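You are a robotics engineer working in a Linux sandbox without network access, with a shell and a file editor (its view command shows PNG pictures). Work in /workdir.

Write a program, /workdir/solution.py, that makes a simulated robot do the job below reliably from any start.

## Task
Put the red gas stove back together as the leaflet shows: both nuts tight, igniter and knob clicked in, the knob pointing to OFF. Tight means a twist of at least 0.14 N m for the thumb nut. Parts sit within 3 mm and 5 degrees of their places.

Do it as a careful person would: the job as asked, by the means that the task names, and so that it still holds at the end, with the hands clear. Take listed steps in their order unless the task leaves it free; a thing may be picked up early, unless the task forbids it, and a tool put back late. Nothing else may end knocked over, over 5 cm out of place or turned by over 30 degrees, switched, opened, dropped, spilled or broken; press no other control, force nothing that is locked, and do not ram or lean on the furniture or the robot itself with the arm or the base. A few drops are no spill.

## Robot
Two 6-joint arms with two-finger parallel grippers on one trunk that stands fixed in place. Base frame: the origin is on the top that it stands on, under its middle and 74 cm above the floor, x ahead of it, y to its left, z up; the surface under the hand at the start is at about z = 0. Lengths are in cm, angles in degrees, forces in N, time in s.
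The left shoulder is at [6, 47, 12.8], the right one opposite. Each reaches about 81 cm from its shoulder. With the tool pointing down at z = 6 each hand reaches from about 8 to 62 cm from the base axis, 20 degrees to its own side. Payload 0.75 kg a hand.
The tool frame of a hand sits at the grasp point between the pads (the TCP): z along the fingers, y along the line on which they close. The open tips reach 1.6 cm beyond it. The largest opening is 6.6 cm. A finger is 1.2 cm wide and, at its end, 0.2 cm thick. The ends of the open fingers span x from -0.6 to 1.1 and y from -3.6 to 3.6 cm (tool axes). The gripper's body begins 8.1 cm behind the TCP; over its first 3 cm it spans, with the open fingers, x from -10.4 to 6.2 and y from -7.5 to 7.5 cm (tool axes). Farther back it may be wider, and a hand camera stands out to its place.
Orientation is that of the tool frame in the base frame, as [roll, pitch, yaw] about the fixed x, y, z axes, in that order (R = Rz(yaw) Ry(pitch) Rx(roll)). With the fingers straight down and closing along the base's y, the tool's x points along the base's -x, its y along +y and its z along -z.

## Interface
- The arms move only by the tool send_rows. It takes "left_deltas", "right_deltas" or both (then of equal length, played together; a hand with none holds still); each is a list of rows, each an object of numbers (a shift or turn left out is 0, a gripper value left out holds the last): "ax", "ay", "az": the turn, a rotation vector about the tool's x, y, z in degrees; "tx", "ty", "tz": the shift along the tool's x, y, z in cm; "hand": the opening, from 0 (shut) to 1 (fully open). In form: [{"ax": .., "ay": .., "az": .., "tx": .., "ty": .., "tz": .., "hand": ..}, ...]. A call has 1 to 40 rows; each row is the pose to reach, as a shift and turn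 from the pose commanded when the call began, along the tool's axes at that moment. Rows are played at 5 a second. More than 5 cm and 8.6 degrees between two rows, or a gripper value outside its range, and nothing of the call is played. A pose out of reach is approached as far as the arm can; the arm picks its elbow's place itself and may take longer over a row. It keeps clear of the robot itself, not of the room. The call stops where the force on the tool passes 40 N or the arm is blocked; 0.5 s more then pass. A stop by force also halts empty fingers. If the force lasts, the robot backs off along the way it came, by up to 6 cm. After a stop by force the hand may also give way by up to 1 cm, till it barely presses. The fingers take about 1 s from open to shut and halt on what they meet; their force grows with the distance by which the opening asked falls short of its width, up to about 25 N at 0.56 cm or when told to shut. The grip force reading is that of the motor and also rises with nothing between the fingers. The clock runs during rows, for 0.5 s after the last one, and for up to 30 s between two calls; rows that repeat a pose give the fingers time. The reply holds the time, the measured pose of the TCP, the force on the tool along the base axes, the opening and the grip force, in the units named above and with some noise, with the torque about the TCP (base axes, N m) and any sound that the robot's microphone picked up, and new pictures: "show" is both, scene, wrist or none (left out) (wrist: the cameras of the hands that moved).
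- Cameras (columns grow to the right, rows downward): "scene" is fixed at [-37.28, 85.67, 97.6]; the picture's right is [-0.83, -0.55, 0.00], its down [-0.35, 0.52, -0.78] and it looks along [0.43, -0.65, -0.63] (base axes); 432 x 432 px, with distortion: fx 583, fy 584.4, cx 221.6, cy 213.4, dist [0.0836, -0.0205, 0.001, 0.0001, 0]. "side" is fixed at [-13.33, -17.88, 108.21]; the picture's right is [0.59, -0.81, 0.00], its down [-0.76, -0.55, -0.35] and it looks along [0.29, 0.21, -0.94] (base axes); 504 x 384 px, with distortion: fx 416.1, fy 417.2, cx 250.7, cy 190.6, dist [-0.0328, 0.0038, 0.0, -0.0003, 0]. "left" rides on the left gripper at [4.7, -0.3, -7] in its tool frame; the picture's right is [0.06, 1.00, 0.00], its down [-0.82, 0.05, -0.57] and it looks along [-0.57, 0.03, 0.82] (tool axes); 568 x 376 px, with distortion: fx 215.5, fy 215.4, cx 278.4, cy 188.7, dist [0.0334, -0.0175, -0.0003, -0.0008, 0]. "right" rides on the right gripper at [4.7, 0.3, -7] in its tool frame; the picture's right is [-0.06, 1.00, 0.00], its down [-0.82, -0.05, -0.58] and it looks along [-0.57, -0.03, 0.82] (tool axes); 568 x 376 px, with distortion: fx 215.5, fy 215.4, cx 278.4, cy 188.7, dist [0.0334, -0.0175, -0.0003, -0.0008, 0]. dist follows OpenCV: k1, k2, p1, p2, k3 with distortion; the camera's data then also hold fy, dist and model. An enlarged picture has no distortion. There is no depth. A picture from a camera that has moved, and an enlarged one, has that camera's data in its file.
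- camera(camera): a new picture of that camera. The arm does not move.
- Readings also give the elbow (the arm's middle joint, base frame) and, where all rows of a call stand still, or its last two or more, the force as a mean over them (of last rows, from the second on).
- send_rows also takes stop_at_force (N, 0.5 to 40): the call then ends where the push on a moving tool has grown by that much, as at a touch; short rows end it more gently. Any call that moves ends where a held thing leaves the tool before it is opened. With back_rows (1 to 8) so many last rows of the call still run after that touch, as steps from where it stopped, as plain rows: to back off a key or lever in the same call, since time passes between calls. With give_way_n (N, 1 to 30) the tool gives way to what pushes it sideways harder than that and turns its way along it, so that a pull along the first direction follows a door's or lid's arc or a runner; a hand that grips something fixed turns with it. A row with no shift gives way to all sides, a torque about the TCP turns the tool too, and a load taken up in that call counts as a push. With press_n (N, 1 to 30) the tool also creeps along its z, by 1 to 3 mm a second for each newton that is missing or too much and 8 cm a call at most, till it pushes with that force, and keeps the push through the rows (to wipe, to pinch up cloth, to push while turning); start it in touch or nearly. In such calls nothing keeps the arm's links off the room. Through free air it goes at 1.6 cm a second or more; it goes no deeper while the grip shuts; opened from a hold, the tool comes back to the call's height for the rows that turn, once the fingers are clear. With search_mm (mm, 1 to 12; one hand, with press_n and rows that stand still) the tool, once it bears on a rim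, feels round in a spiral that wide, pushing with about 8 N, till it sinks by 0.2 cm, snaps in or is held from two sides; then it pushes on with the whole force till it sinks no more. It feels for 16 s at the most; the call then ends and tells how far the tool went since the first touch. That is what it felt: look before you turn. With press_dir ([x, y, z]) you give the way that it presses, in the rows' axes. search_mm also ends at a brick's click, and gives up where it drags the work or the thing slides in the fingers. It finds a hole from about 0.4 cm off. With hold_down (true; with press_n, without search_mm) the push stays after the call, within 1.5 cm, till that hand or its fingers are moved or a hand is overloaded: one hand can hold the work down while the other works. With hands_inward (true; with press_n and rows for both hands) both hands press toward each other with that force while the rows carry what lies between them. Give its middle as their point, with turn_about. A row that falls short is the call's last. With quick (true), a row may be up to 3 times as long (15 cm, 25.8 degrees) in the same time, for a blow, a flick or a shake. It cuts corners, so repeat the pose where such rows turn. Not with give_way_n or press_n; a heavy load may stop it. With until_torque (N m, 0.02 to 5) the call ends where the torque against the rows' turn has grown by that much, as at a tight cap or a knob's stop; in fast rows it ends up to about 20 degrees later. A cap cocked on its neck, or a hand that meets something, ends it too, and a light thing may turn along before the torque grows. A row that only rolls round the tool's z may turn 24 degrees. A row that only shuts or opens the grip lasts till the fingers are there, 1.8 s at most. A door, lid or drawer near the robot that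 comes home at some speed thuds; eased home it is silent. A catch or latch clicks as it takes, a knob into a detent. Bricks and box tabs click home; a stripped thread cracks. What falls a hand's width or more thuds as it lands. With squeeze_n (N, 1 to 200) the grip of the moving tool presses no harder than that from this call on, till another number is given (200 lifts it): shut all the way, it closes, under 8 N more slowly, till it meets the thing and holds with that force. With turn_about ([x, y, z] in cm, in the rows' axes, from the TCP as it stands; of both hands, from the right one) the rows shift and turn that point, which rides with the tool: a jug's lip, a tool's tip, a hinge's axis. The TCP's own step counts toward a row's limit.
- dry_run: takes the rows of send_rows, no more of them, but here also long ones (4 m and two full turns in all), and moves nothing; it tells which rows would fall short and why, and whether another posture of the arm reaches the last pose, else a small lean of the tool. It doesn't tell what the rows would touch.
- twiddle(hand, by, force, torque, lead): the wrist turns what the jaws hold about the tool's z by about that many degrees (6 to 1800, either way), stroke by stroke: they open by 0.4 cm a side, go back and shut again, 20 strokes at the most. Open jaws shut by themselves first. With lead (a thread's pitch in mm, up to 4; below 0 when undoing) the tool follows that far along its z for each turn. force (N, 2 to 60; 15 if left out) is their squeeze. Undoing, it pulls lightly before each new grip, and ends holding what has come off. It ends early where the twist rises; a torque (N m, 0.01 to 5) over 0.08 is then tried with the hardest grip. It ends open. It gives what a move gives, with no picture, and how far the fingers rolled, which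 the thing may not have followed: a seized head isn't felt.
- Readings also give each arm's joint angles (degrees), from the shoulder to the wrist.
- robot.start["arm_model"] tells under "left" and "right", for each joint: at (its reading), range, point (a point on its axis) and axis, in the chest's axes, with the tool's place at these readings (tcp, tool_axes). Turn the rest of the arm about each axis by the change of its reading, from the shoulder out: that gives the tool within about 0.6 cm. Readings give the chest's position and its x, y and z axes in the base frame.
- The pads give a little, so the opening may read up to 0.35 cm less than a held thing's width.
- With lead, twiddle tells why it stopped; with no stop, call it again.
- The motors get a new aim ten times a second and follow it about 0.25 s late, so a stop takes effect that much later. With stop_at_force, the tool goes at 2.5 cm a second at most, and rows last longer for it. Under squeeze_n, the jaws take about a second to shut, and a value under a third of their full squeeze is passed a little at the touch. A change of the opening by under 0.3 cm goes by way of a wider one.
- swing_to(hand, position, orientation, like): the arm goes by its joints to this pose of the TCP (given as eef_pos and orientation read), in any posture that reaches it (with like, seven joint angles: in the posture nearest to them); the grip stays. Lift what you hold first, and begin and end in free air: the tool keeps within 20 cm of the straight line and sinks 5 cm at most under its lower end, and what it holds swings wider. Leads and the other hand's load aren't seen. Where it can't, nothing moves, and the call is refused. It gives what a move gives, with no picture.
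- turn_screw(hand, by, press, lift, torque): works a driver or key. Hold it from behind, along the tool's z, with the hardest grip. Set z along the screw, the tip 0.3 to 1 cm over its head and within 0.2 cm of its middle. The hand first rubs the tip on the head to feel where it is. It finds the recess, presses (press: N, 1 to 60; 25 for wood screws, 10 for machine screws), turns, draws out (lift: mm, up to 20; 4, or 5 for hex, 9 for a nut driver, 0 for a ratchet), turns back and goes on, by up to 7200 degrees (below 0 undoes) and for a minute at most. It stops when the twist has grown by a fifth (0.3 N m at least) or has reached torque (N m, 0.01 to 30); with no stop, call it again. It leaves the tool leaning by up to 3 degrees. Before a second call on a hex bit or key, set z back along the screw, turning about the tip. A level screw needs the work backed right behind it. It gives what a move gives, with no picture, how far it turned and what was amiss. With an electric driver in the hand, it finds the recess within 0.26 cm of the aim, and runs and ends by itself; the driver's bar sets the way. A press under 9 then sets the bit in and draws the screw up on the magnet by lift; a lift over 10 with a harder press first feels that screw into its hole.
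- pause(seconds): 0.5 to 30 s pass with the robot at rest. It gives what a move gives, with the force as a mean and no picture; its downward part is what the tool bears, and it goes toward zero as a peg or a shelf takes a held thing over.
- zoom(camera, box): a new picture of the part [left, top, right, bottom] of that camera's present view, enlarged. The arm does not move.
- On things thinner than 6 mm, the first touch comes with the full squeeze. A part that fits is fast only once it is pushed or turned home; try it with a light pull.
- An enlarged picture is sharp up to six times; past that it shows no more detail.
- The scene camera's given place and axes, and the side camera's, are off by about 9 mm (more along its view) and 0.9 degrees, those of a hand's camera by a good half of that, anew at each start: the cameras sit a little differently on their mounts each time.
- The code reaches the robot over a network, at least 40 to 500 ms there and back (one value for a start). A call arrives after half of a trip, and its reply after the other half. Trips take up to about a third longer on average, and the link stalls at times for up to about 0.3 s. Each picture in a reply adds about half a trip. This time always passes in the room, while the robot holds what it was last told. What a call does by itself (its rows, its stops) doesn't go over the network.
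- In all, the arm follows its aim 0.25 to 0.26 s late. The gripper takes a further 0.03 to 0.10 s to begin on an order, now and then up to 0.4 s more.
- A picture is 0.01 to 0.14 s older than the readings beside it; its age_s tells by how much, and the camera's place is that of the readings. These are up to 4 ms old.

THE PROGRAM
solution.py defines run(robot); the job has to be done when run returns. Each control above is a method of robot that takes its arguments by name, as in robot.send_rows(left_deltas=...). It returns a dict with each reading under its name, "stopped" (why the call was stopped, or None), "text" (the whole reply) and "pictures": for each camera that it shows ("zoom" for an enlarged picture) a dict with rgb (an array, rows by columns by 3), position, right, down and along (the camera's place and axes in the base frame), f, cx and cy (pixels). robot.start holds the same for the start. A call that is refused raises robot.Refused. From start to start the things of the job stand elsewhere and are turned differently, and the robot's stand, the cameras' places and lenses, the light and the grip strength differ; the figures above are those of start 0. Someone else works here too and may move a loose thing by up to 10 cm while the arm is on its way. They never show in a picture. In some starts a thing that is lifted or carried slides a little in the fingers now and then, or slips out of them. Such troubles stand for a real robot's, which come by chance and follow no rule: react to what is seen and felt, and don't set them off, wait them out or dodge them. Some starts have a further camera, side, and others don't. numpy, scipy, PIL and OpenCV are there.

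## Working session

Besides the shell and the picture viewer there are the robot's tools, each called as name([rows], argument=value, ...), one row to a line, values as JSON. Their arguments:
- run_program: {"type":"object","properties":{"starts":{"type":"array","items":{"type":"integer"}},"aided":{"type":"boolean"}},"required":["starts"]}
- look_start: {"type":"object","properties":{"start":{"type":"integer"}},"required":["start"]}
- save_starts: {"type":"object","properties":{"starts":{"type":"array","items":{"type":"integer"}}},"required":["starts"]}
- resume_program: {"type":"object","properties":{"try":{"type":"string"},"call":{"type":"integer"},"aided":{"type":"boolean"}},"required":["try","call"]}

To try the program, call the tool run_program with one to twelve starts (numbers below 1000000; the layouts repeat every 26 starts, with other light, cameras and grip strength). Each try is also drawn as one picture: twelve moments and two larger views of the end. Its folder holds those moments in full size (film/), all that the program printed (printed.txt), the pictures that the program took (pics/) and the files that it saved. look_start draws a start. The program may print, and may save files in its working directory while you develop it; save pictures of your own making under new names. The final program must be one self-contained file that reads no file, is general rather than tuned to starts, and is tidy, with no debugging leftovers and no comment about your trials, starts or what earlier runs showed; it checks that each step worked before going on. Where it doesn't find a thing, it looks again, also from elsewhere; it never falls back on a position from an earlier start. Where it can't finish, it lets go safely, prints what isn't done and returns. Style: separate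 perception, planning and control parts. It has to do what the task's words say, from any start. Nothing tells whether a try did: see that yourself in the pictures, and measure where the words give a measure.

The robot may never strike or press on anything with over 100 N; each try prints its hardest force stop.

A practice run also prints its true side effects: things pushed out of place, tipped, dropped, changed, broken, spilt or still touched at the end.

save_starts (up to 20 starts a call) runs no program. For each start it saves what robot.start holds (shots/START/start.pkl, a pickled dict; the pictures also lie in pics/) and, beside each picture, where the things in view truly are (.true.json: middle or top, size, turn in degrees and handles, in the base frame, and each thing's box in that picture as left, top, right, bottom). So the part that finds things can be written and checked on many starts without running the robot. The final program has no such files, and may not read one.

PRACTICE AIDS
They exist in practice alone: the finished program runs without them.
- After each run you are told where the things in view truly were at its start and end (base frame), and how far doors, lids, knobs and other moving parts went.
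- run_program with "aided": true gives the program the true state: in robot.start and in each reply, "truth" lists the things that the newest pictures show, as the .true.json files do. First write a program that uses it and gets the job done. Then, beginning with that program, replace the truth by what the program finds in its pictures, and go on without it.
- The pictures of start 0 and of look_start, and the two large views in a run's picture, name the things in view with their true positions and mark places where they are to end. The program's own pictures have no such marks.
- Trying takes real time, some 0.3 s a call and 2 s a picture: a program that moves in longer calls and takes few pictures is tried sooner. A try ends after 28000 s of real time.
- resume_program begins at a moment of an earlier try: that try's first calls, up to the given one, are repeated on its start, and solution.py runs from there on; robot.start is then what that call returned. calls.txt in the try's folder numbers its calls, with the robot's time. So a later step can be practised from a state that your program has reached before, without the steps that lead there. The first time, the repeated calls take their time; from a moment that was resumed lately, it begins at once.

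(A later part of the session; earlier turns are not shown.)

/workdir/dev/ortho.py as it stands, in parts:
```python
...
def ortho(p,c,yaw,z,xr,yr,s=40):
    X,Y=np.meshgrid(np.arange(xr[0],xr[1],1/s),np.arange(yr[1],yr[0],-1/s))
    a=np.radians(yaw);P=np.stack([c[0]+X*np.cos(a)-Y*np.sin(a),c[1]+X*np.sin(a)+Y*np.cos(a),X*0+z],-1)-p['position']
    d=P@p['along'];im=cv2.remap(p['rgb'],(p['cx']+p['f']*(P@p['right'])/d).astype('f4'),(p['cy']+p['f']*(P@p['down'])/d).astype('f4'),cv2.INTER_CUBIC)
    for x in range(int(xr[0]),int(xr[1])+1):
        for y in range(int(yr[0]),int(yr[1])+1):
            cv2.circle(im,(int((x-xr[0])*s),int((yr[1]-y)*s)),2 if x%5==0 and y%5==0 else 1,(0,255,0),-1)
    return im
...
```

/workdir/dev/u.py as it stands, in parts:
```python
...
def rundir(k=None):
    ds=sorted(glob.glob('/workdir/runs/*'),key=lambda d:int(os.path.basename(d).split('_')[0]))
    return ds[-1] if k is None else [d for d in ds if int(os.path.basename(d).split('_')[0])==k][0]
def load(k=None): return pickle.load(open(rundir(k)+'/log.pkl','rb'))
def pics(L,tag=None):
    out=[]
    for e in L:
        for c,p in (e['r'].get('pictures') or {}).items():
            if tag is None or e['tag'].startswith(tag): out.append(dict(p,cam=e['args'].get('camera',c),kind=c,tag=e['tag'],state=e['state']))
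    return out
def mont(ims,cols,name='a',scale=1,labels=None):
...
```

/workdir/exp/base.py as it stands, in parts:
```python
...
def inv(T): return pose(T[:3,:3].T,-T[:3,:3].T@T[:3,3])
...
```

View /workdir/view/a.png

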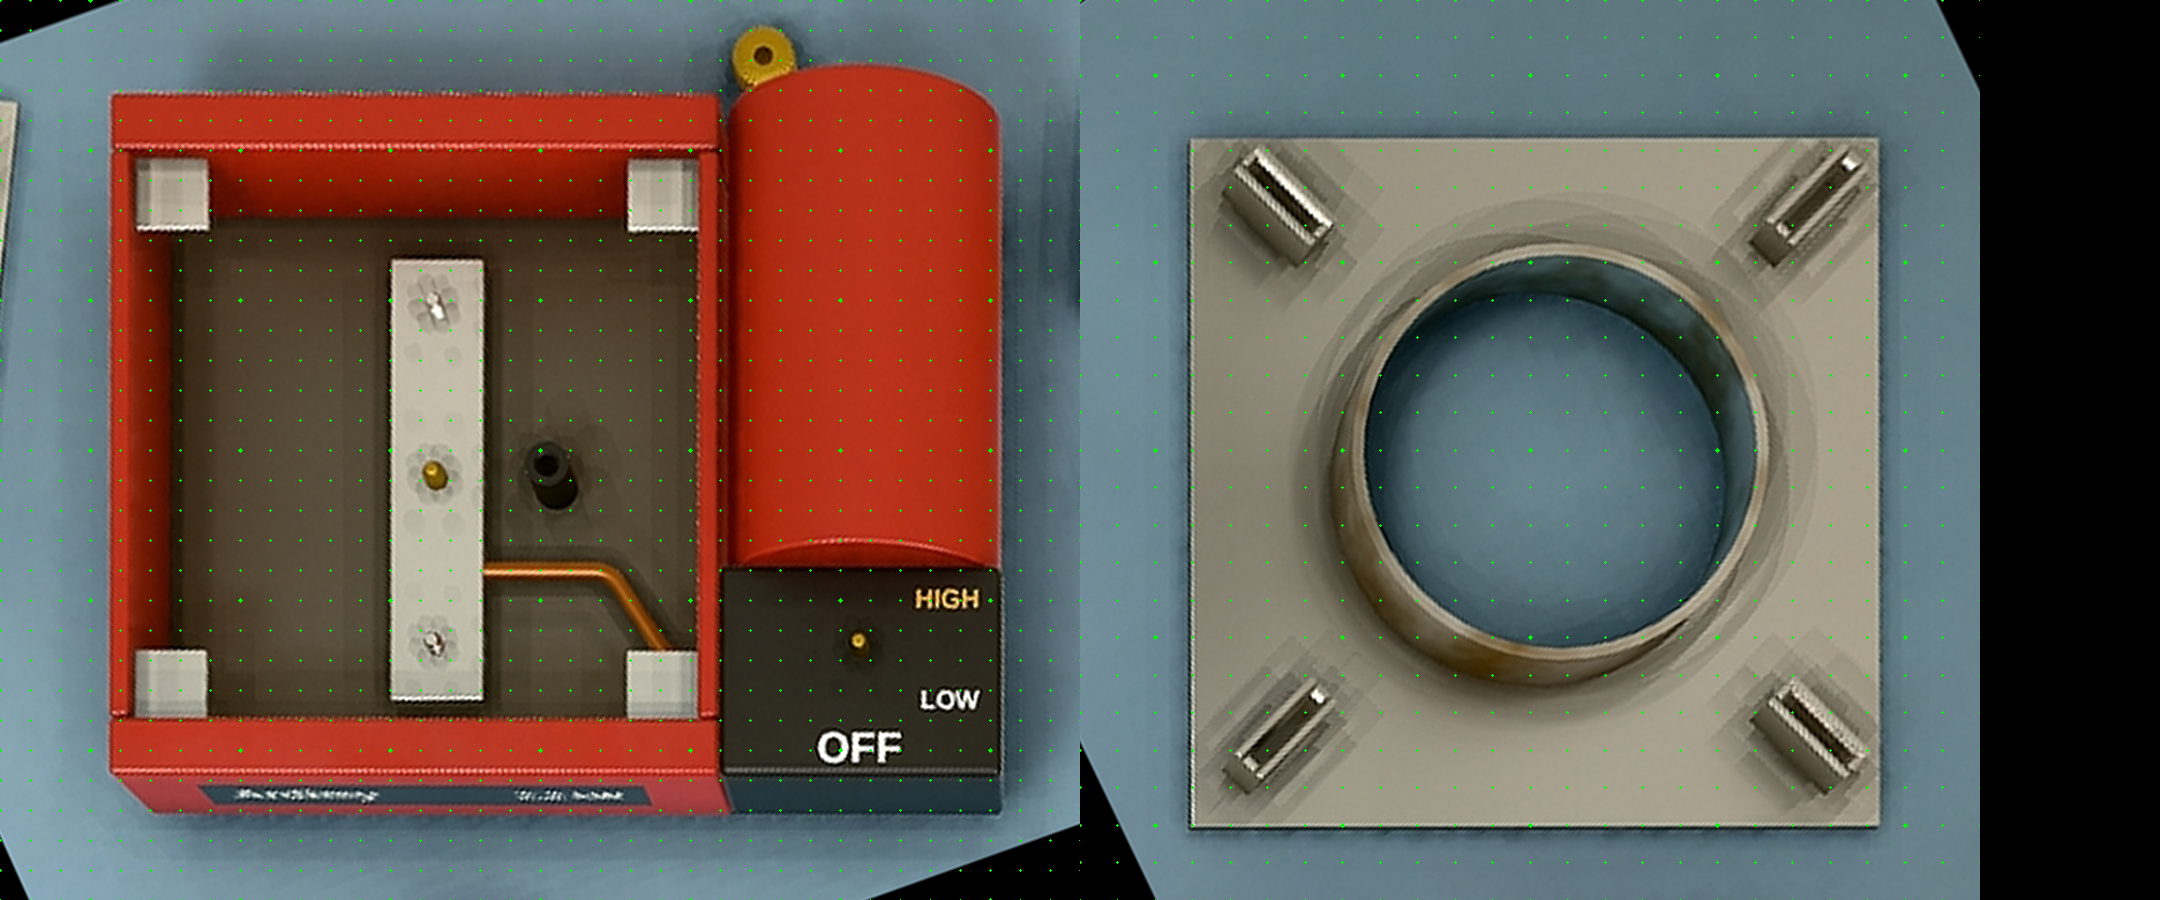

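```bash
cd /workdir; mkdir -p src; cat > src/00_head.py <<'E'
"""Reassembles the red gas stove with two arms, in the order of its leaflet.

Lengths are in cm, angles in degrees, poses are 4 x 4 matrices in the base frame.
"""
import itertools
from dataclasses import dataclass, field

import cv2
import numpy as np
from scipy.optimize import least_squares
from scipy.spatial import ConvexHull
from scipy.spatial.transform import Rotation


# ======================================================================================
# Geometry
# ======================================================================================

UP = np.array([0.0, 0.0, 1.0])


def unit(v):
    v = np.asarray(v, float)
    return v / np.maximum(np.linalg.norm(v, axis=-1, keepdims=True), 1e-12)


def wrap(angle, period=360.0):
    return (angle + period / 2) % period - period / 2


def rotation(vector):
    return cv2.Rodrigues(np.radians(np.asarray(vector, float)))[0]


def rotation_vector(matrix):
    return np.degrees(Rotation.from_matrix(matrix[:3, :3]).as_rotvec())


def pose(position=(0, 0, 0), axes=np.eye(3)):
    result = np.eye(4)
    result[:3, :3], result[:3, 3] = axes, position
    return result


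def shift(x=0.0, y=0.0, z=0.0):
    return pose((x, y, z))


def turn(x=0.0, y=0.0, z=0.0):
    return pose(axes=rotation((x, y, z)))


def inverse(frame):
    return pose(-frame[:3, :3].T @ frame[:3, 3], frame[:3, :3].T)


def apply(frame, points):
    return np.asarray(points, float) @ frame[:3, :3].T + frame[:3, 3]


def from_vector(vector):
    return pose(vector[:3], rotation(vector[3:]))


def to_vector(frame):
    return np.r_[frame[:3, 3], rotation_vector(frame)]


def heading(vector):
    return np.degrees(np.arctan2(vector[1], vector[0]))


def yaw_of(frame):
    return heading(frame[:3, 0])


def tilt_of(frame):
    return np.degrees(np.arccos(np.clip(frame[2, 2], -1, 1)))


def distance(a, b):
    return float(np.linalg.norm(np.asarray(a, float) - b))


def blend(a, b, share):
    """The pose that share of the way from a to b."""
    return pose(a[:3, 3] + share * (b[:3, 3] - a[:3, 3]),
                a[:3, :3] @ rotation(share * rotation_vector(inverse(a) @ b)))


def swing_between(a, b):
    """The smallest rotation that takes direction a to direction b."""
    axis = np.cross(a, b)
    return rotation(unit(axis) * np.degrees(np.arctan2(np.linalg.norm(axis), np.dot(a, b))))


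E
cat > src/10_solids.py <<'E'
# ======================================================================================
# Solids: shapes that can be hit by rays and that know their outline
# ======================================================================================

PAINTS = {
    'table': (110, 145, 165), 'red': (190, 45, 30), 'steel': (190, 186, 172),
    'cast': (130, 126, 115), 'floor': (88, 75, 58), 'black': (44, 41, 36),
    'brass': (190, 150, 25), 'wood': (180, 132, 62), 'white': (222, 220, 214),
    'copper': (200, 105, 30), 'finger': (32, 29, 25), 'unknown': (128, 128, 128),
}
PAINT_NAMES = list(PAINTS)
PAINT_COLOURS = np.array(list(PAINTS.values()), float)


class Block:
    """A convex solid given by its corners; bevel is the radius of its edges."""

    def __init__(self, corners, paint, bevel=0.0, traced=True):
        self.corners = np.asarray(corners, float)
        self.paint, self.bevel, self.traced = PAINT_NAMES.index(paint), bevel, traced
        hull = ConvexHull(self.corners)
        normals = hull.equations[:, :3]
        self.planes = np.unique(hull.equations.round(6), axis=0)
        edges = {}
        for i, neighbours in enumerate(hull.neighbors):
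            for j in neighbours:
                if j > i and normals[i] @ normals[j] < 0.9999:
                    ends = tuple(sorted(set(hull.simplices[i]) & set(hull.simplices[j])))
                    edges[ends] = (normals[i], normals[j])
        self.edges = [(*self.corners[list(ends)], *edges[ends]) for ends in sorted(edges)]
        self.centre = self.corners.mean(0)
        self.radius = np.linalg.norm(self.corners - self.centre, axis=1).max()

    def hit(self, eye, rays):
        normals = self.planes[:, :3]
        slope = rays @ normals.T
        reach = -(normals @ eye + self.planes[:, 3]) / np.where(np.abs(slope) < 1e-12, 1e-12, slope)
        enter = np.where(slope <= -1e-12, reach, -np.inf)
        leave = np.where(slope > -1e-12, reach, np.inf).min(1)
        depth = enter.max(1)
        return np.where((depth < leave) & (depth > 0), depth, np.inf), normals[enter.argmax(1)]

    def outline(self, eye, step):
        """Yields (points on the sharp edge, tangents, points as they appear) for each edge."""
        for a, b, first, second in self.edges:
            facing = int(first @ (eye - a) > 0) + int(second @ (eye - a) > 0)
            if facing == 0:
                continue
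            count = max(1, int(distance(a, b) / step + 0.37))
            points = a + np.outer((np.arange(count) + 0.5) / count, b - a)
            tangents = np.tile(unit(b - a), (count, 1))
            seen = points
            if self.bevel and facing == 1:
                outward = unit(np.cross(b - a, a - eye))
                outward *= np.sign(outward @ (first + second))
                seen = points + self.bevel * (outward - (first + second) / (1 + first @ second))
            yield points, tangents, seen


class Lathe:
    """A solid of revolution about an upright axis; its (radius, z) profile runs anticlockwise."""

    bevel = 0.0

    def __init__(self, profile, paint, at=(0, 0), traced=True):
        self.profile = np.asarray(profile, float)
        self.paint, self.traced = PAINT_NAMES.index(paint), traced
        self.axis = np.array([at[0], at[1], 0.0])
        low, high = self.profile[:, 1].min(), self.profile[:, 1].max()
        self.centre = self.axis + UP * (low + high) / 2
        self.radius = np.hypot(self.profile[:, 0].max(), (high - low) / 2)

    def hit(self, eye, rays):
        eye = eye - self.axis
        best, normals = np.full(len(rays), np.inf), np.zeros((len(rays), 3))
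        climb = np.where(np.abs(rays[:, 2]) < 1e-9, 1e-9, rays[:, 2])
        for (r0, z0), (r1, z1) in zip(self.profile, self.profile[1:]):
            if abs(z1 - z0) < 1e-6:
                roots = [(z0 - eye[2]) / climb]
            else:
                taper = (r1 - r0) / (z1 - z0)
                level = r0 + taper * (eye[2] - z0)
                a = (rays[:, :2] ** 2).sum(1) - (taper * climb) ** 2
                a = np.where(np.abs(a) < 1e-12, 1e-12, a)
                b = rays[:, :2] @ eye[:2] - taper * level * climb
                square = b * b - a * (eye[:2] @ eye[:2] - level ** 2)
                root = np.sqrt(np.abs(square))
                roots = [np.where(square > 0, (-b + sign * root) / a, -1.0) for sign in (-1, 1)]
            outward, upward = unit((z1 - z0, r0 - r1))
            for depth in roots:
                points = eye + depth[:, None] * rays
                radius = np.hypot(points[:, 0], points[:, 1])
                found = ((depth > 0) & (depth < best)
                         & (radius > min(r0, r1) - 1e-5) & (radius < max(r0, r1) + 1e-5)
                         & (points[:, 2] > min(z0, z1) - 1e-5) & (points[:, 2] < max(z0, z1) + 1e-5))
                best[found] = depth[found]
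                normals[found, :2] = outward * unit(points[found, :2])
                normals[found, 2] = upward
        return best, normals

    def outline(self, eye, step):
        eye = eye - self.axis
        closed = np.array_equal(self.profile[0], self.profile[-1])
        for radius, z in self.profile[int(closed):]:
            if radius > 0:
                count = max(12, int(2 * np.pi * radius / step))
                angle = np.arange(count) * 2 * np.pi / count
                cos, sin = np.cos(angle), np.sin(angle)
                points = self.axis + np.c_[radius * cos, radius * sin, np.full(count, z)]
                yield points, np.c_[-sin, cos, np.zeros(count)], points
        for (r0, z0), (r1, z1) in zip(self.profile, self.profile[1:]):
            if z1 - z0 < 0.05:
                continue
            cos = (r0 + (r1 - r0) / (z1 - z0) * (eye[2] - z0)) / max(np.hypot(*eye[:2]), 1e-6)
            if abs(cos) >= 1:
                continue
            count = max(1, int((z1 - z0) / step + 0.37))
            for sign in (-1, 1):
                angle = np.arctan2(eye[1], eye[0]) + sign * np.arccos(cos)
                radial = np.array([np.cos(angle), np.sin(angle), 0.0])
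                a, b = (r0 + 0.002) * radial + z0 * UP, (r1 + 0.002) * radial + z1 * UP
                points = self.axis + a + np.outer((np.arange(count) + 0.5) / count, b - a)
                yield points, np.tile(unit(b - a), (count, 1)), points


def box(x, y, z, paint, frame=np.eye(4), **options):
    return Block(apply(frame, list(itertools.product(x, y, z))), paint, **options)


def slab(outline, y, paint, **options):
    """A convex (x, z) outline drawn out along y."""
    return Block([(x, side, z) for x, z in outline for side in y], paint, **options)


def rod(radius, z, paint, **options):
    return Lathe([(0, z[0]), (radius, z[0]), (radius, z[1]), (0, z[1])], paint, **options)


def cast_rays(bodies, eye, rays):
    """Depth, paint, normal and body number of what each unit ray meets first, else of the table."""
    with np.errstate(divide='ignore'):
        depth = np.where(rays[:, 2] < 0, (eye[2] + 1.0) / -rays[:, 2], np.inf)
    paint, owner = np.zeros(len(rays), int), np.full(len(rays), -1)
    normal = np.tile(UP, (len(rays), 1))
    for number, (solids, frame) in enumerate(bodies):
        origin, local = apply(inverse(frame), eye), rays @ frame[:3, :3]
        for solid in solids:
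            offset = solid.centre - origin
            near = np.flatnonzero(offset @ offset - (local @ offset) ** 2 <= solid.radius ** 2 + 1e-6)
            if len(near):
                reach, facing = solid.hit(origin, local[near])
                first = reach < depth[near]
                near = near[first]
                depth[near], paint[near], owner[near] = reach[first], solid.paint, number
                normal[near] = facing[first] @ frame[:3, :3].T
    return depth, paint, normal, owner


E
cat > src/30_edges.py <<'E'
# ======================================================================================
# Perception: fitting a solid's edges to pictures
# ======================================================================================

class View:
    """A picture and the pose of the camera that took it (x right, y down, z along)."""

    def __init__(self, picture, frame=None):
        self.rgb = np.ascontiguousarray(picture['rgb'])
        self.smooth = cv2.GaussianBlur(self.rgb.astype(np.float32), (0, 0), 0.6)
        self.size = np.array(self.rgb.shape[1::-1])
        self.focal = np.array([picture['f'], picture.get('fy', picture['f'])], float)
        self.centre = np.array([picture['cx'], picture['cy']], float) + PIXEL_ORIGIN
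        self.lens = np.asarray(picture.get('dist', np.zeros(5)), float)
        left, _, right = np.linalg.svd(np.c_[picture['right'], picture['down'], picture['along']])
        self.read_frame = pose(picture['position'], left @ right)
        self.frame = self.read_frame if frame is None else frame

    def distort(self, flat):
        k1, k2, p1, p2, k3 = self.lens
        x, y = flat[..., 0], flat[..., 1]
        square = np.minimum(x * x + y * y, 3.0)
        gain = 1 + square * (k1 + square * (k2 + square * k3))
        return np.stack([x * gain + 2 * p1 * x * y + p2 * (square + 2 * x * x),
                         y * gain + 2 * p2 * x * y + p1 * (square + 2 * y * y)], -1)

    def project(self, points):
        local = apply(inverse(self.frame), points)
        flat = np.where(local[..., 2:] > 0.5, local[..., :2] / np.maximum(local[..., 2:], 0.5), 99.0)
        return self.distort(flat) * self.focal + self.centre

    def rays(self, pixels):
        wanted = (np.asarray(pixels, float) - self.centre) / self.focal
        flat = wanted.copy()
        for _ in range(6):
            flat += wanted - self.distort(flat)
        return unit(np.concatenate([flat, np.ones_like(flat[..., :1])], -1)) @ self.frame[:3, :3].T

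    def on_plane(self, pixels, height):
        """Where the rays through these pixels meet the level plane at that height."""
        rays, eye = self.rays(pixels), self.frame[:3, 3]
        return eye + rays * ((height - eye[2]) / np.minimum(rays[..., 2:], -1e-3))

    def holds(self, pixels, margin=0.0):
        return ((pixels >= margin) & (pixels <= self.size - 1 - margin)).all(-1)

    def colours(self, pixels):
        """Colours at a two-dimensional array of pixels."""
        return cv2.remap(self.smooth, pixels.astype(np.float32), None, cv2.INTER_CUBIC,
                         borderMode=cv2.BORDER_REPLICATE)


def tone(colours):
    """Brightness and two hues on a logarithmic scale, so that differences ignore exposure."""
    red, green, blue = np.moveaxis(np.log(np.maximum(colours, 0) + 20.0), -1, 0)
    return np.stack([(red + green + blue) / 3, red - green, green - blue], -1)


class Trace:
    """The visible edges of one body in one view, with the colour step expected across each."""

    def __init__(self, view, solids, frame, others, spacing=5.0):
        self.view = view
        eye = view.frame[:3, 3]
        local_eye = apply(inverse(frame), eye)
        scale = np.median([distance(solid.centre, local_eye) for solid in solids]) / view.focal[0]
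        self.step = spacing * scale
        pieces = [piece for solid in solids if solid.traced for piece in solid.outline(local_eye, self.step)]
        sharp, tangents, points = (np.concatenate(column) for column in zip(*pieces))
        edge = np.concatenate([np.full(len(piece[0]), n) for n, piece in enumerate(pieces)])
        index = np.flatnonzero(view.holds(view.project(apply(frame, sharp)), 4))
        world = apply(frame, sharp[index])
        pixels = view.project(world)
        along = unit(view.project(world + 0.01 * tangents[index] @ frame[:3, :3].T) - pixels)
        across = np.c_[-along[:, 1], along[:, 0]]
        rays = np.concatenate([unit(world - eye), view.rays(pixels + 1.3 * across),
                               view.rays(pixels - 1.3 * across)])
        depth, paint, normal, owner = (np.split(column, 3) for column in
                                       cast_rays([(solids, frame), *others], eye, rays))
        keep = depth[0] > np.linalg.norm(world - eye, axis=1) - 0.06
        keep &= (owner[1] == 0) | (owner[2] == 0)
        keep &= (paint[1] != paint[2]) | ((normal[1] * normal[2]).sum(1) < 0.8)
        sides = [tone(PAINT_COLOURS[paint[n]] * (0.5 + 0.5 * np.clip(normal[n][:, 2:], 0, 1))) for n in (1, 2)]
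        self.index, self.edge = index[keep], edge[index[keep]]
        self.points, self.tangents = points[self.index], tangents[self.index]
        self.expected = (sides[0] - sides[1])[keep]
        unknown = PAINT_NAMES.index('unknown')
        self.open_minded = ((paint[1] == unknown) | (paint[2] == unknown))[keep]

    def search(self, frame, reach):
        """Looks across each edge for colour steps, and rates how well each fits the expected one."""
        world = apply(frame, self.points)
        self.anchor = self.view.project(world)
        along = unit(self.view.project(world + 0.01 * self.tangents @ frame[:3, :3].T) - self.anchor)
        self.across = np.c_[-along[:, 1], along[:, 0]]
        offsets = np.arange(-reach - 2.5, reach + 2.6, 0.5)
        line = self.anchor[:, None] + offsets[:, None] * self.across[:, None]
        profile = sum(self.view.colours(line + side * along[:, None]) for side in (-1.2, 0, 1.2)) / 3
        slope = np.linalg.norm(profile[:, 2:] - profile[:, :-2], axis=2)[:, 2:-2]
        before, peak, after = slope[:, :-2], slope[:, 1:-1], slope[:, 2:]
        tones = tone(profile)
        step = tones[:, 8:] - tones[:, :-8]
        expected = self.expected[:, None]
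        share = (step[..., 1:] * expected[..., 1:]).sum(2) / ((expected[..., 1:] ** 2).sum(2) + 1e-3)
        hue_error = np.linalg.norm(step[..., 1:] - np.clip(share, 0.45, 1.8)[..., None] * expected[..., 1:], axis=2)
        hue_error /= 0.2 + 0.25 * np.linalg.norm(expected[..., 1:], axis=2) + 0.15 * np.abs(step[..., 0])
        light = step[..., 0] * np.sign(expected[..., 0])
        light_error = np.maximum(0.6 * np.abs(expected[..., 0]) - 0.2 - light, 0) / 0.35
        likeness = np.where(self.open_minded[:, None], 0.7, np.exp(-hue_error ** 2 - light_error ** 2))
        strength = np.tanh(np.linalg.norm(step, axis=2) / 0.35) * np.tanh(np.maximum(peak - 2.5, 0) / 12)
        is_peak = (peak >= before) & (peak > after) & self.view.holds(line[:, 4:-4], 2)
        self.merit = np.where(is_peak, likeness * strength, 0)
        self.offsets = offsets[4:-4] + 0.25 * (before - after) / np.minimum(before - 2 * peak + after, -1e-6)

    def position(self, frame):
        return ((self.view.project(apply(frame, self.points)) - self.anchor) * self.across).sum(1)

    def match(self, frame, width):
        """For each point the offset to the likeliest step near it, and that step's weight."""
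        gaps = self.offsets - self.position(frame)[:, None]
        weights = self.merit / (1 + (gaps / width) ** 2) ** 2
        rows, best = np.arange(len(gaps)), weights.argmax(1)
        return np.where(weights[rows, best] > 0, gaps[rows, best], 0), weights[rows, best]


@dataclass
class Fit:
    frame: np.ndarray
    support: float
    points: int
    spread: np.ndarray
    traces: list = field(default_factory=list)


def fit_pose(views, solids, start, spread, others=(), reach=8.0, pivot=np.eye(4)):
    """Moves a body from start till its edges lie on those in the views.

    spread is the doubt about start: shifts along and turns about the axes of the body's pivot frame.
    Support is the share of its visible edges that the pictures bear out.
    """
    prior = np.diag(1 / np.asarray(spread, float) ** 2)
    back = inverse(pivot)

    def placed(vector):
        return start @ pivot @ from_vector(vector) @ back

    state, information, traces = np.zeros(6), prior, []
    stages = [reach / 2 ** n for n in range(8) if reach / 2 ** n > 3.5] + [3.0, 2.0]
    for stage in stages:
        traces = [Trace(view, solids, placed(state), others) for view in views]
        traces = [trace for trace in traces if len(trace.points) > 3]
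        if not traces:
            return Fit(start, 0.0, 0, np.asarray(spread, float))
        slopes = []
        for trace in traces:
            trace.search(placed(state), np.ceil(stage))
            slopes.append(np.stack([trace.position(placed(state + 0.01 * axis)) / 0.01 for axis in np.eye(6)], 1))
        slopes = np.concatenate(slopes)
        for width in np.geomspace(stage, max(stage / 3, 0.8), 5):
            gaps, weights = map(np.concatenate, zip(*(trace.match(placed(state), width) for trace in traces)))
            weighted = slopes.T * weights / EDGE_NOISE ** 2
            information = weighted @ slopes + prior
            state = state + np.linalg.solve(information, weighted @ gaps - prior @ state)
    weights = np.concatenate([trace.match(placed(state), 1.5)[1] for trace in traces])
    return Fit(placed(state), float((weights > 0.15).mean()), len(weights),
               np.sqrt(np.diag(np.linalg.inv(information))), traces)


E
cat > src/05_const.py <<'E'
PIXEL_ORIGIN = 0.0
EDGE_NOISE = 1.0


E
cat > dev/lib.py <<'E'
import glob,sys,os
from u import *
for f in sorted(glob.glob('/workdir/src/*.py')): exec(compile(open(f).read(),f,'exec'),globals())
def draw(fit_or_traces,frame=None,scale=1):
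    out=[]
    trs=fit_or_traces.traces if hasattr(fit_or_traces,'traces') else fit_or_traces
    frame=fit_or_traces.frame if frame is None else frame
    for t in trs:
        im=cv2.resize(t.view.rgb,None,fx=scale,fy=scale,interpolation=cv2.INTER_CUBIC) if scale!=1 else t.view.rgb.copy()
        uv=t.view.project(apply(frame,t.points));w=t.match(frame,1.5)[1] if hasattr(t,'merit') else np.ones(len(uv))
        for p,k in zip(uv,w):
            cv2.circle(im,tuple(int(round(((c+.5)*scale-.5)*16)) for c in p),16 if scale>1 else 12,(0,255,0) if k>.15 else (255,0,255),-1,cv2.LINE_AA,4)
        out.append(im)
    return out
def rd(run,n):
    import json
    p=json.load(open(rundir(run)+f'/pics/{n}.json'));p={k:np.array(v) if isinstance(v,list) else v for k,v in p.items()};p['rgb']=cv2.imread(rundir(run)+f'/pics/{n}.png')[:,:,::-1].copy();return p
def tool_of(state,h): return pose(state[h+'_eef_pos'],Rotation.from_euler('xyz',state[h+'_orientation'],degrees=True).as_matrix())
def raw_points(solids,eye,step): return np.concatenate([p[2] for s in solids if s.traced for p in s.outline(eye,step)])
def measure(make,D,free,views,frames,others,spread=(3,3,3,6,6,6),rounds=(6,4,3,2),sig=None,verbose=True,group=None):
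    """joint fit of dimensions (names in free) and one pose per view"""
    D=dict(D);D0=dict(D);frames=[f.copy() for f in frames];f0=[f.copy() for f in frames];n=len(free);sig=sig or {}
    for reach in rounds:
        S=make(D);N=n+6*len(views);H=np.zeros((N,N));g=np.zeros(N);trs=[];Js=[]
        Sp=[(make({**D,k:D[k]+1e-3}),make({**D,k:D[k]-1e-3})) for k in free]
        for i,v in enumerate(views):
            t=Trace(v,S,frames[i],others[i]);t.search(frames[i],reach);eye=apply(inverse(frames[i]),v.frame[:3,3]);base=raw_points(S,eye,t.step);J=np.zeros((len(t.points),N));P0=t.points
            for j in range(n):
                for sg,s in zip((1,-1),Sp[j]):
                    q=raw_points(s,eye,t.step)
                    if len(q)==len(base) and np.abs(q-base).max()<.02:
                        t.points=q[t.index];J[:,j]=t.position(frames[i])/1e-3*sg;break
            t.points=P0
            for j in range(6): J[:,n+6*i+j]=t.position(frames[i]@from_vector(np.eye(6)[j]*.01))/.01
            trs.append(t);Js.append(J)
        x=np.zeros(N);pr=np.r_[[1/sig.get(k,.5)**2 for k in free],np.tile(1/np.array(spread,float)**2,len(views))]
        x0=np.r_[[D0[k]-D[k] for k in free],np.concatenate([to_vector(inverse(a)@b) for a,b in zip(frames,f0)])]
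        for width in np.geomspace(reach,max(reach/3,.7),6):
            H=np.diag(pr);g=pr*(x0-x);res=[]
            for t,J in zip(trs,Js):
                gaps=t.offsets-(J@x)[:,None];w=t.merit/(1+(gaps/width)**2)**2;b=w.argmax(1);r=np.arange(len(b));w=w[r,b];gp=np.where(w>0,gaps[r,b],0)
                H=H+(J.T*w)@J;g=g+(J.T*w)@gp;res.append(gp[w>.15])
            x=x+np.linalg.solve(H,g)
        for j,k in enumerate(free): D[k]+=x[j]
        frames=[f@from_vector(x[n+6*i:n+6*i+6]) for i,f in enumerate(frames)]
    sd=np.sqrt(np.diag(np.linalg.inv(H)))
    if verbose: print(' '.join(f'{k}={D[k]:.3f}({sd[j]:.3f})' for j,k in enumerate(free)),'| rms %.2f'%np.concatenate(res).std())
    S=make(D);fits=[fit_pose([v],S,f,spread,o,2) for v,f,o in zip(views,frames,others)]
    return D,fits
E
cat > dev/m_stove.py <<'E'
from lib import *
def make(D):
    g=type('G',(),D);w=g.well;b=g.bev;H=g.rim
    S=[box((-g.ox,g.ox),(w,g.oy),(g.foot,H),'red',bevel=b),box((-g.ox,g.ox),(-g.oy,-w),(g.foot,H),'red',bevel=b),
       box((-g.ox,-w),(-w,w),(g.foot,H),'red',bevel=b),box((w,g.ox),(-w,w),(g.foot,H),'red',bevel=b),
       box((-w,w),(-w,w),(g.foot,g.floor),'floor'),
       box((-g.bx,g.bx),(-g.by,g.by),(g.bz-.2,g.bz),'steel'),
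       box((g.ox,g.end),(-g.oy,g.cy),(g.foot,g.cz),'black',bevel=g.cb),
       slab([(g.ox,g.foot),(g.end,g.foot)]+[((g.ox+g.end)/2+(g.end-g.ox)/2*np.cos(a),g.ez+(8.5-g.ez)*np.sin(a)) for a in np.linspace(0,np.pi,11)],(g.cy,g.oy),'red',traced=False),
       Lathe([(g.sr,g.floor),(g.sr,g.sz),(g.sh,g.sz),(g.sh,g.floor+.5),(0,g.floor+.5)],'black',at=(g.sx,0)),
       Lathe([(g.jr,g.bz),(g.jr,g.jz-.3),(g.jr-.12,g.jz),(0,g.jz)],'brass'),
       Lathe([(g.kr,g.cz),(g.kr,g.kz-.15),(g.kr-.08,g.kz),(0,g.kz)],'brass',at=(g.kx,g.ky))]
    for sy in(-1,1):
        S.append(Lathe([(g.tr,g.bz),(g.tr,g.tz-.15),(g.tr-.08,g.tz),(0,g.tz)],'steel',at=(0,sy*g.ty)))
        for sx in(-1,1): S.append(box((sx*g.li,sx*w),(sy*g.li,sy*w),(g.lz-g.lt,g.lz),'steel'))
    return S
D=dict(well=9.45,bev=.1,rim=5.6,ox=10.1,oy=11.3,foot=.3,floor=.8,bx=1.6,by=7.6,bz=1.6,end=19.5,cy=-4.55,cz=5.6,cb=.2,ez=5.6,sr=.75,sz=2.8,sh=.4,sx=4.15,jr=.38,jz=2.6,kr=.3,kz=7,kx=14.85,ky=-7.05,tr=.3,tz=2.7,ty=5.8,li=7.05,lz=5.1,lt=.2)
STOVE8=shift(33,.2)@turn(z=-90)@shift(-4.7)
def fingers(w): return [Block([(x,s*y,z) for x,y,z in [(-1.2,w/2-.3,2),(1.2,w/2-.3,2),(-1.2,w/2+.7,2),(1.2,w/2+.7,2),(-2.6,w/2-.3,-6),(2.6,w/2-.3,-6),(-2.6,w/2+5,-6),(2.6,w/2+5,-6)]],'finger') for s in(-1,1)]
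if __name__=='__main__':
    P=pics(load(6),'sl')+pics(load(6),'sr')
    V=[View(p) for p in P];O=[[(fingers(6.6),tool_of(p['state'],p['cam']))] for p in P]
    import time;t=time.time()
    F=[fit_pose([v],make(D),STOVE8,(2,2,2,5,5,5),o,24) for v,o in zip(V,O)]
    print((time.time()-t)/len(V),[round(f.support,2) for f in F])
    ok=[i for i,f in enumerate(F) if f.support>.35]
    D2,F=measure(make,D,[k for k in D if k not in('oy','ez')],[V[i] for i in ok],[F[i].frame for i in ok],[O[i] for i in ok],rounds=(8,6,4,3,2))
    print([round(f.support,2) for f in F]);pickle.dump((D2,ok,[f.frame for f in F]),open('stove.pkl','wb'))
    mont([draw(f)[0] for f in F[::4]][:6],3)
E
cd dev; time python3 m_stove.py
```

```text
0.34162092208862305 [0.87, 0.75, 0.84, 0.48, 0.67, 0.43, 0.79, 0.79, 0.8, 0.79, 0.49, 0.84, 0.69, 0.69, 0.73, 0.83, 0.8, 0.82, 0.87, 0.8, 0.64, 0.73, 0.69, 0.77, 0.82, 0.8, 0.83, 0.78, 0.69, 0.78, 0.81]
well=9.419(0.008) bev=0.196(0.023) rim=5.634(0.152) ox=10.110(0.006) foot=0.527(0.167) floor=0.863(0.152) bx=1.582(0.003) by=7.590(0.009) bz=1.644(0.152) end=19.572(0.028) cy=-4.538(0.016) cz=5.549(0.157) cb=0.200(0.072) sr=0.739(0.006) sz=2.967(0.153) sh=0.349(0.009) sx=4.003(0.008) jr=0.376(0.005) jz=2.537(0.153) kr=0.211(0.015) kz=6.802(0.156) kx=14.859(0.029) ky=-7.279(0.022) tr=0.280(0.006) tz=2.603(0.155) ty=5.803(0.010) li=7.014(0.007) lz=5.000(0.152) lt=0.005(0.010) | rms 0.30
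[0.9, 0.83, 0.88, 0.47, 0.69, 0.41, 0.81, 0.81, 0.8, 0.86, 0.48, 0.88, 0.7, 0.72, 0.79, 0.83, 0.82, 0.83, 0.88, 0.83, 0.68, 0.79, 0.75, 0.79, 0.83, 0.83, 0.87, 0.83, 0.74, 0.81, 0.84]
real	1m48.266s
user	1m49.546s
sys	0m0.707s
```

View /workdir/view/a.png

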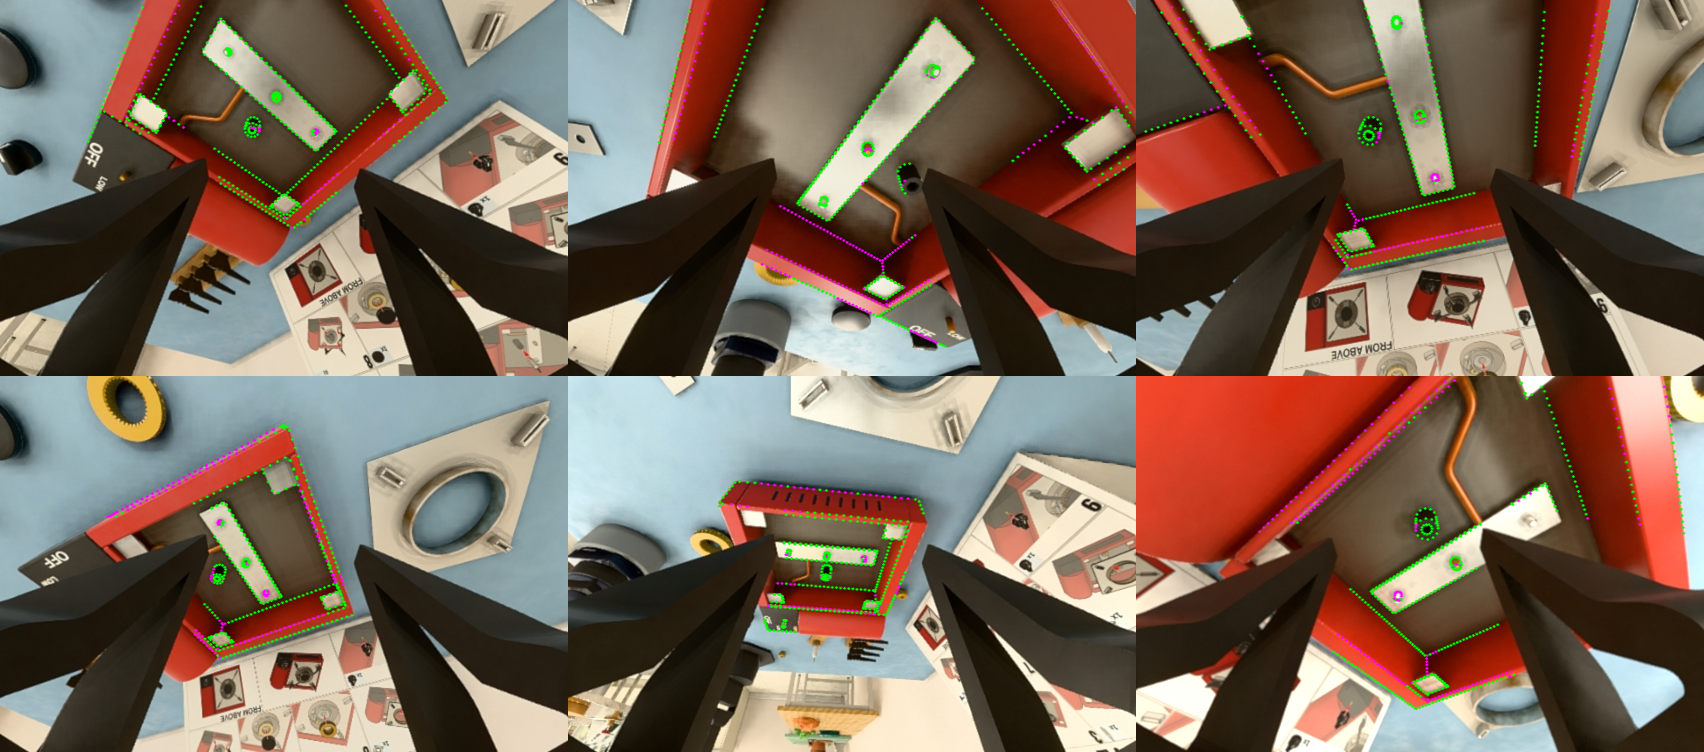

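```bash
cd /workdir/dev; cat > kin.py <<'E'
from m_stove import *
sys.path.insert(0,'../exp');import base as B
D2,ok,FR=pickle.load(open('stove.pkl','rb'));D2['lt']=.1
M=pickle.load(open('../shots/8/start.pkl','rb'))['arm_model']
P=pics(load(6),'sl')+pics(load(6),'sr')
P2=pics(load(7),'id');S=make(D2)
data=[(p,f) for p,f in zip([P[i] for i in ok],FR)]
f=FR[0];data2=[]
for p in P2:
    ft=fit_pose([View(p)],S,f,(2,2,2,5,5,5),[(fingers(6.6),tool_of(p['state'],'left'))],16);f=ft.frame;data2.append((p,f))
pickle.dump((data,data2),open('kin.pkl','wb'))
for p,f in data+data2:
    h=p['cam'];v=View(p);true=STOVE8@inverse(f)@v.frame;tool=tool_of(p['state'],h);tt=true@inverse(v.frame)@tool
    print(p['tag'],np.array(p['state'][h+'_joint angles'])[[0,1,3,4,5,6]].round(0),'dpos',(tt[:3,3]-tool[:3,3]).round(2),'drot',rotation_vector(tt@inverse(tool)).round(2),'mount',(inverse(tool)@v.frame)[:3,3].round(2) if p['tag'][-1]=='0' else '')
E
python3 kin.py
```

```text
sl0 [ 58.  33.  48.  -0. 100.   3.] dpos [-0.28  0.47 -1.26] drot [ 0.85 -1.12  2.23] mount [ 4.69 -0.29 -7.  ]
sl1 [55. 36. 56. -0. 88.  0.] dpos [-0.31  0.43 -1.29] drot [ 0.93 -1.16  2.01] mount 
sl2 [63. 38. 55. -0. 89.  8.] dpos [-0.27  0.42 -1.27] drot [ 0.71 -1.08  1.89] mount 
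sl3 [ 58.  35.  63.  -0.  85. -42.] dpos [ 0.67  0.2  -0.75] drot [5.56 3.64 0.96] mount 
sl4 [ 57.  31.  69.  -0.  82. -93.] dpos [ 0.53  0.57 -1.28] drot [ 1.12 -0.92  1.8 ] mount 
sl5 [  63.   29.   72.   -0.   81. -136.] dpos [ 2.08  0.21 -0.58] drot [0.85 9.13 2.11] mount 
sl6 [ 58.  33.  48.  -0. 100. -92.] dpos [ 0.55  0.63 -1.25] drot [ 0.72 -0.85  2.28] mount 
sl7 [ 58.  33.  47.  -0. 101. -42.] dpos [ 0.06  0.72 -1.28] drot [ 0.66 -1.    2.27] mount 
sl8 [58. 34. 60. -0. 89. 38.] dpos [-0.38  0.13 -1.28] drot [ 1.03 -1.34  1.99] mount 
sl9 [56. 27. 72. -0. 84. 85.] dpos [-0.17 -0.27 -1.35] drot [ 1.19 -1.28  1.81] mount 
sl10 [ 56.  26.  73.  -0.  83. 136.] dpos [ 1.81 -0.38 -0.62] drot [1.09 7.63 2.13] mount [ 4.74 -0.32 -7.  ]
sl11 [55. 26. 57. -0. 99. 86.] dpos [-0.17 -0.27 -1.32] drot [ 1.18 -1.26  2.21] mount 
sl12 [61. 10. 85. -0. 88. 32.] dpos [-0.31  0.26 -1.21] drot [ 1.05 -1.25  1.95] mount 
sl13 [ 68.   2. 109. -15.  56.  45.] dpos [-0.24  0.14 -1.37] drot [ 0.04 -0.93  1.49] mount 
sl14 [61. 22. 81. -4. 53.  8.] dpos [-0.24  0.21 -1.53] drot [ 0.14 -0.33  1.43] mount 
sl15 [ 48.  17.  73.  -0.  94. -42.] dpos [-0.01  0.71 -1.24] drot [ 1.19 -0.96  2.05] mount 
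sl16 [ 35.   0.  94.  12.  79. -57.] dpos [-0.14  0.73 -1.49] drot [ 1.31 -0.15  1.81] mount 
sl17 [ 65. -15. 103.  -4.  84.  20.] dpos [-0.12  0.54 -1.3 ] drot [ 0.37 -0.96  2.  ] mount 
sl18 [ 58.  32.  48.  -1. 100.   3.] dpos [-0.28  0.51 -1.25] drot [ 0.66 -1.03  2.18] mount 
sr0 [ 60.  49.  19.  -0. 113.   5.] dpos [-0.37 -0.57 -0.66] drot [-0.11 -0.08  1.48] mount [ 4.67  0.27 -6.84]
sr1 [60. 44. 46. -0. 93.  5.] dpos [-0.32 -0.46 -0.65] drot [-0.19 -0.07  1.95] mount 
sr2 [ 63.  40.  55.  -0.  88. -37.] dpos [-0.08 -0.77 -0.61] drot [-0.44  0.32  1.99] mount 
sr3 [ 64.  42.  47.  -0.  92. -86.] dpos [ 0.34 -0.81 -0.56] drot [-1.07  0.37  1.75] mount 
sr4 [  63.   42.   34.   -1.  106. -127.] dpos [ 0.67 -0.65 -0.55] drot [-1.49  0.31  1.6 ] mount 
sr5 [ 63.  42.  33.  -1. 107. -37.] dpos [-0.02 -0.87 -0.6 ] drot [-0.38  0.45  1.57] mount 
sr6 [60. 42. 43. -0. 96. 60.] dpos [-0.24  0.05 -0.63] drot [-0.71 -0.77  1.78] mount 
sr7 [ 61.  30.  66.  -0.  86. 111.] dpos [ 0.18  0.19 -0.68] drot [-1.21 -1.    2.05] mount 
sr8 [64. 17. 75. -0. 90. 35.] dpos [-0.5  -0.33 -0.5 ] drot [-0.45 -0.69  1.7 ] mount 
sr9 [63. 28. 70. -2. 57.  4.] dpos [-0.35 -0.42 -0.9 ] drot [-0.47 -0.69  2.08] mount 
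sr10 [ 45.  11.  80.   7.  83. -46.] dpos [-0.18 -1.03 -0.88] drot [-0.22  0.2   2.15] mount [ 4.69  0.25 -6.78]
sr11 [ 60.  50.  16.  -0. 115.   5.] dpos [-0.39 -0.61 -0.64] drot [-0.16 -0.09  1.45] mount 
id0 [57. 31. 61.  0. 91.  2.] dpos [-0.32  0.48 -1.29] drot [ 0.99 -1.27  1.99] mount [ 4.66 -0.34 -6.99]
id1 [58. 31. 62.  0. 91.  2.] dpos [-0.31  0.5  -1.26] drot [ 0.98 -1.27  1.93] mount 
id2 [58. 32. 63.  0. 92.  3.] dpos [-0.29  0.47 -1.22] drot [ 1.   -1.29  1.9 ] mount 
id3 [58. 33. 63.  1. 91.  3.] dpos [-0.3   0.48 -1.24] drot [ 1.1  -1.34  1.86] mount 
id4 [58. 33. 63.  1. 91.  3.] dpos [-0.32  0.47 -1.24] drot [ 1.13 -1.3   1.87] mount 
id5 [58. 33. 63.  1. 91.  3.] dpos [-0.3   0.45 -1.25] drot [ 1.07 -1.28  1.9 ] mount 
id6 [57. 33. 62.  1. 90.  3.] dpos [-0.31  0.45 -1.26] drot [ 1.02 -1.26  1.9 ] mount 
id7 [57. 32. 60.  0. 90.  2.] dpos [-0.33  0.46 -1.28] drot [ 1.01 -1.23  1.98] mount 
id8 [57. 31. 60.  0. 90.  2.] dpos [-0.28  0.47 -1.29] drot [ 0.9  -1.08  1.98] mount 
id9 [56. 31. 60.  0. 90.  2.] dpos [-0.3   0.46 -1.31] drot [ 0.83 -1.06  1.98] mount 
id10 [56. 29. 59. -1. 90.  2.] dpos [-0.28  0.49 -1.34] drot [ 0.68 -1.01  2.01] mount [ 4.68 -0.29 -7.03]
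id11 [56. 29. 59. -1. 90.  2.] dpos [-0.27  0.49 -1.31] drot [ 0.7  -1.    2.02] mount 
id12 [56. 29. 60. -1. 91.  1.] dpos [-0.28  0.48 -1.29] drot [ 0.71 -1.06  1.99] mount 
id13 [57. 29. 61. -1. 91.  1.] dpos [-0.3   0.51 -1.28] drot [ 0.79 -1.19  2.  ] mount 
id14 [57. 30. 61. -1. 91.  1.] dpos [-0.29  0.47 -1.26] drot [ 0.92 -1.28  1.99] mount 
id15 [58. 31. 62. -1. 92.  2.] dpos [-0.28  0.51 -1.24] drot [ 0.93 -1.25  1.94] mount 
id16 [58. 31. 62. -0. 92.  2.] dpos [-0.29  0.49 -1.25] drot [ 0.98 -1.3   1.95] mount 
id17 [58. 32. 63. -0. 92.  2.] dpos [-0.28  0.5  -1.21] drot [ 1.   -1.3   1.91] mount 
id18 [58. 33. 63.  0. 92.  3.] dpos [-0.31  0.46 -1.21] drot [ 1.07 -1.38  1.87] mount 
id19 [58. 33. 63.  0. 91.  3.] dpos [-0.31  0.46 -1.22] drot [ 1.06 -1.31  1.88] mount 
id20 [57. 33. 62.  1. 90.  3.] dpos [-0.34  0.45 -1.27] drot [ 1.08 -1.26  1.89] mount [ 4.7  -0.26 -7.  ]
id21 [57. 33. 62.  1. 90.  4.] dpos [-0.36  0.47 -1.28] drot [ 1.07 -1.28  1.9 ] mount 
id22 [57. 33. 62.  0. 90.  3.] dpos [-0.35  0.48 -1.26] drot [ 1.06 -1.28  1.89] mount 
id23 [56. 32. 61.  0. 90.  3.] dpos [-0.32  0.46 -1.27] drot [ 0.98 -1.22  1.95] mount 
```

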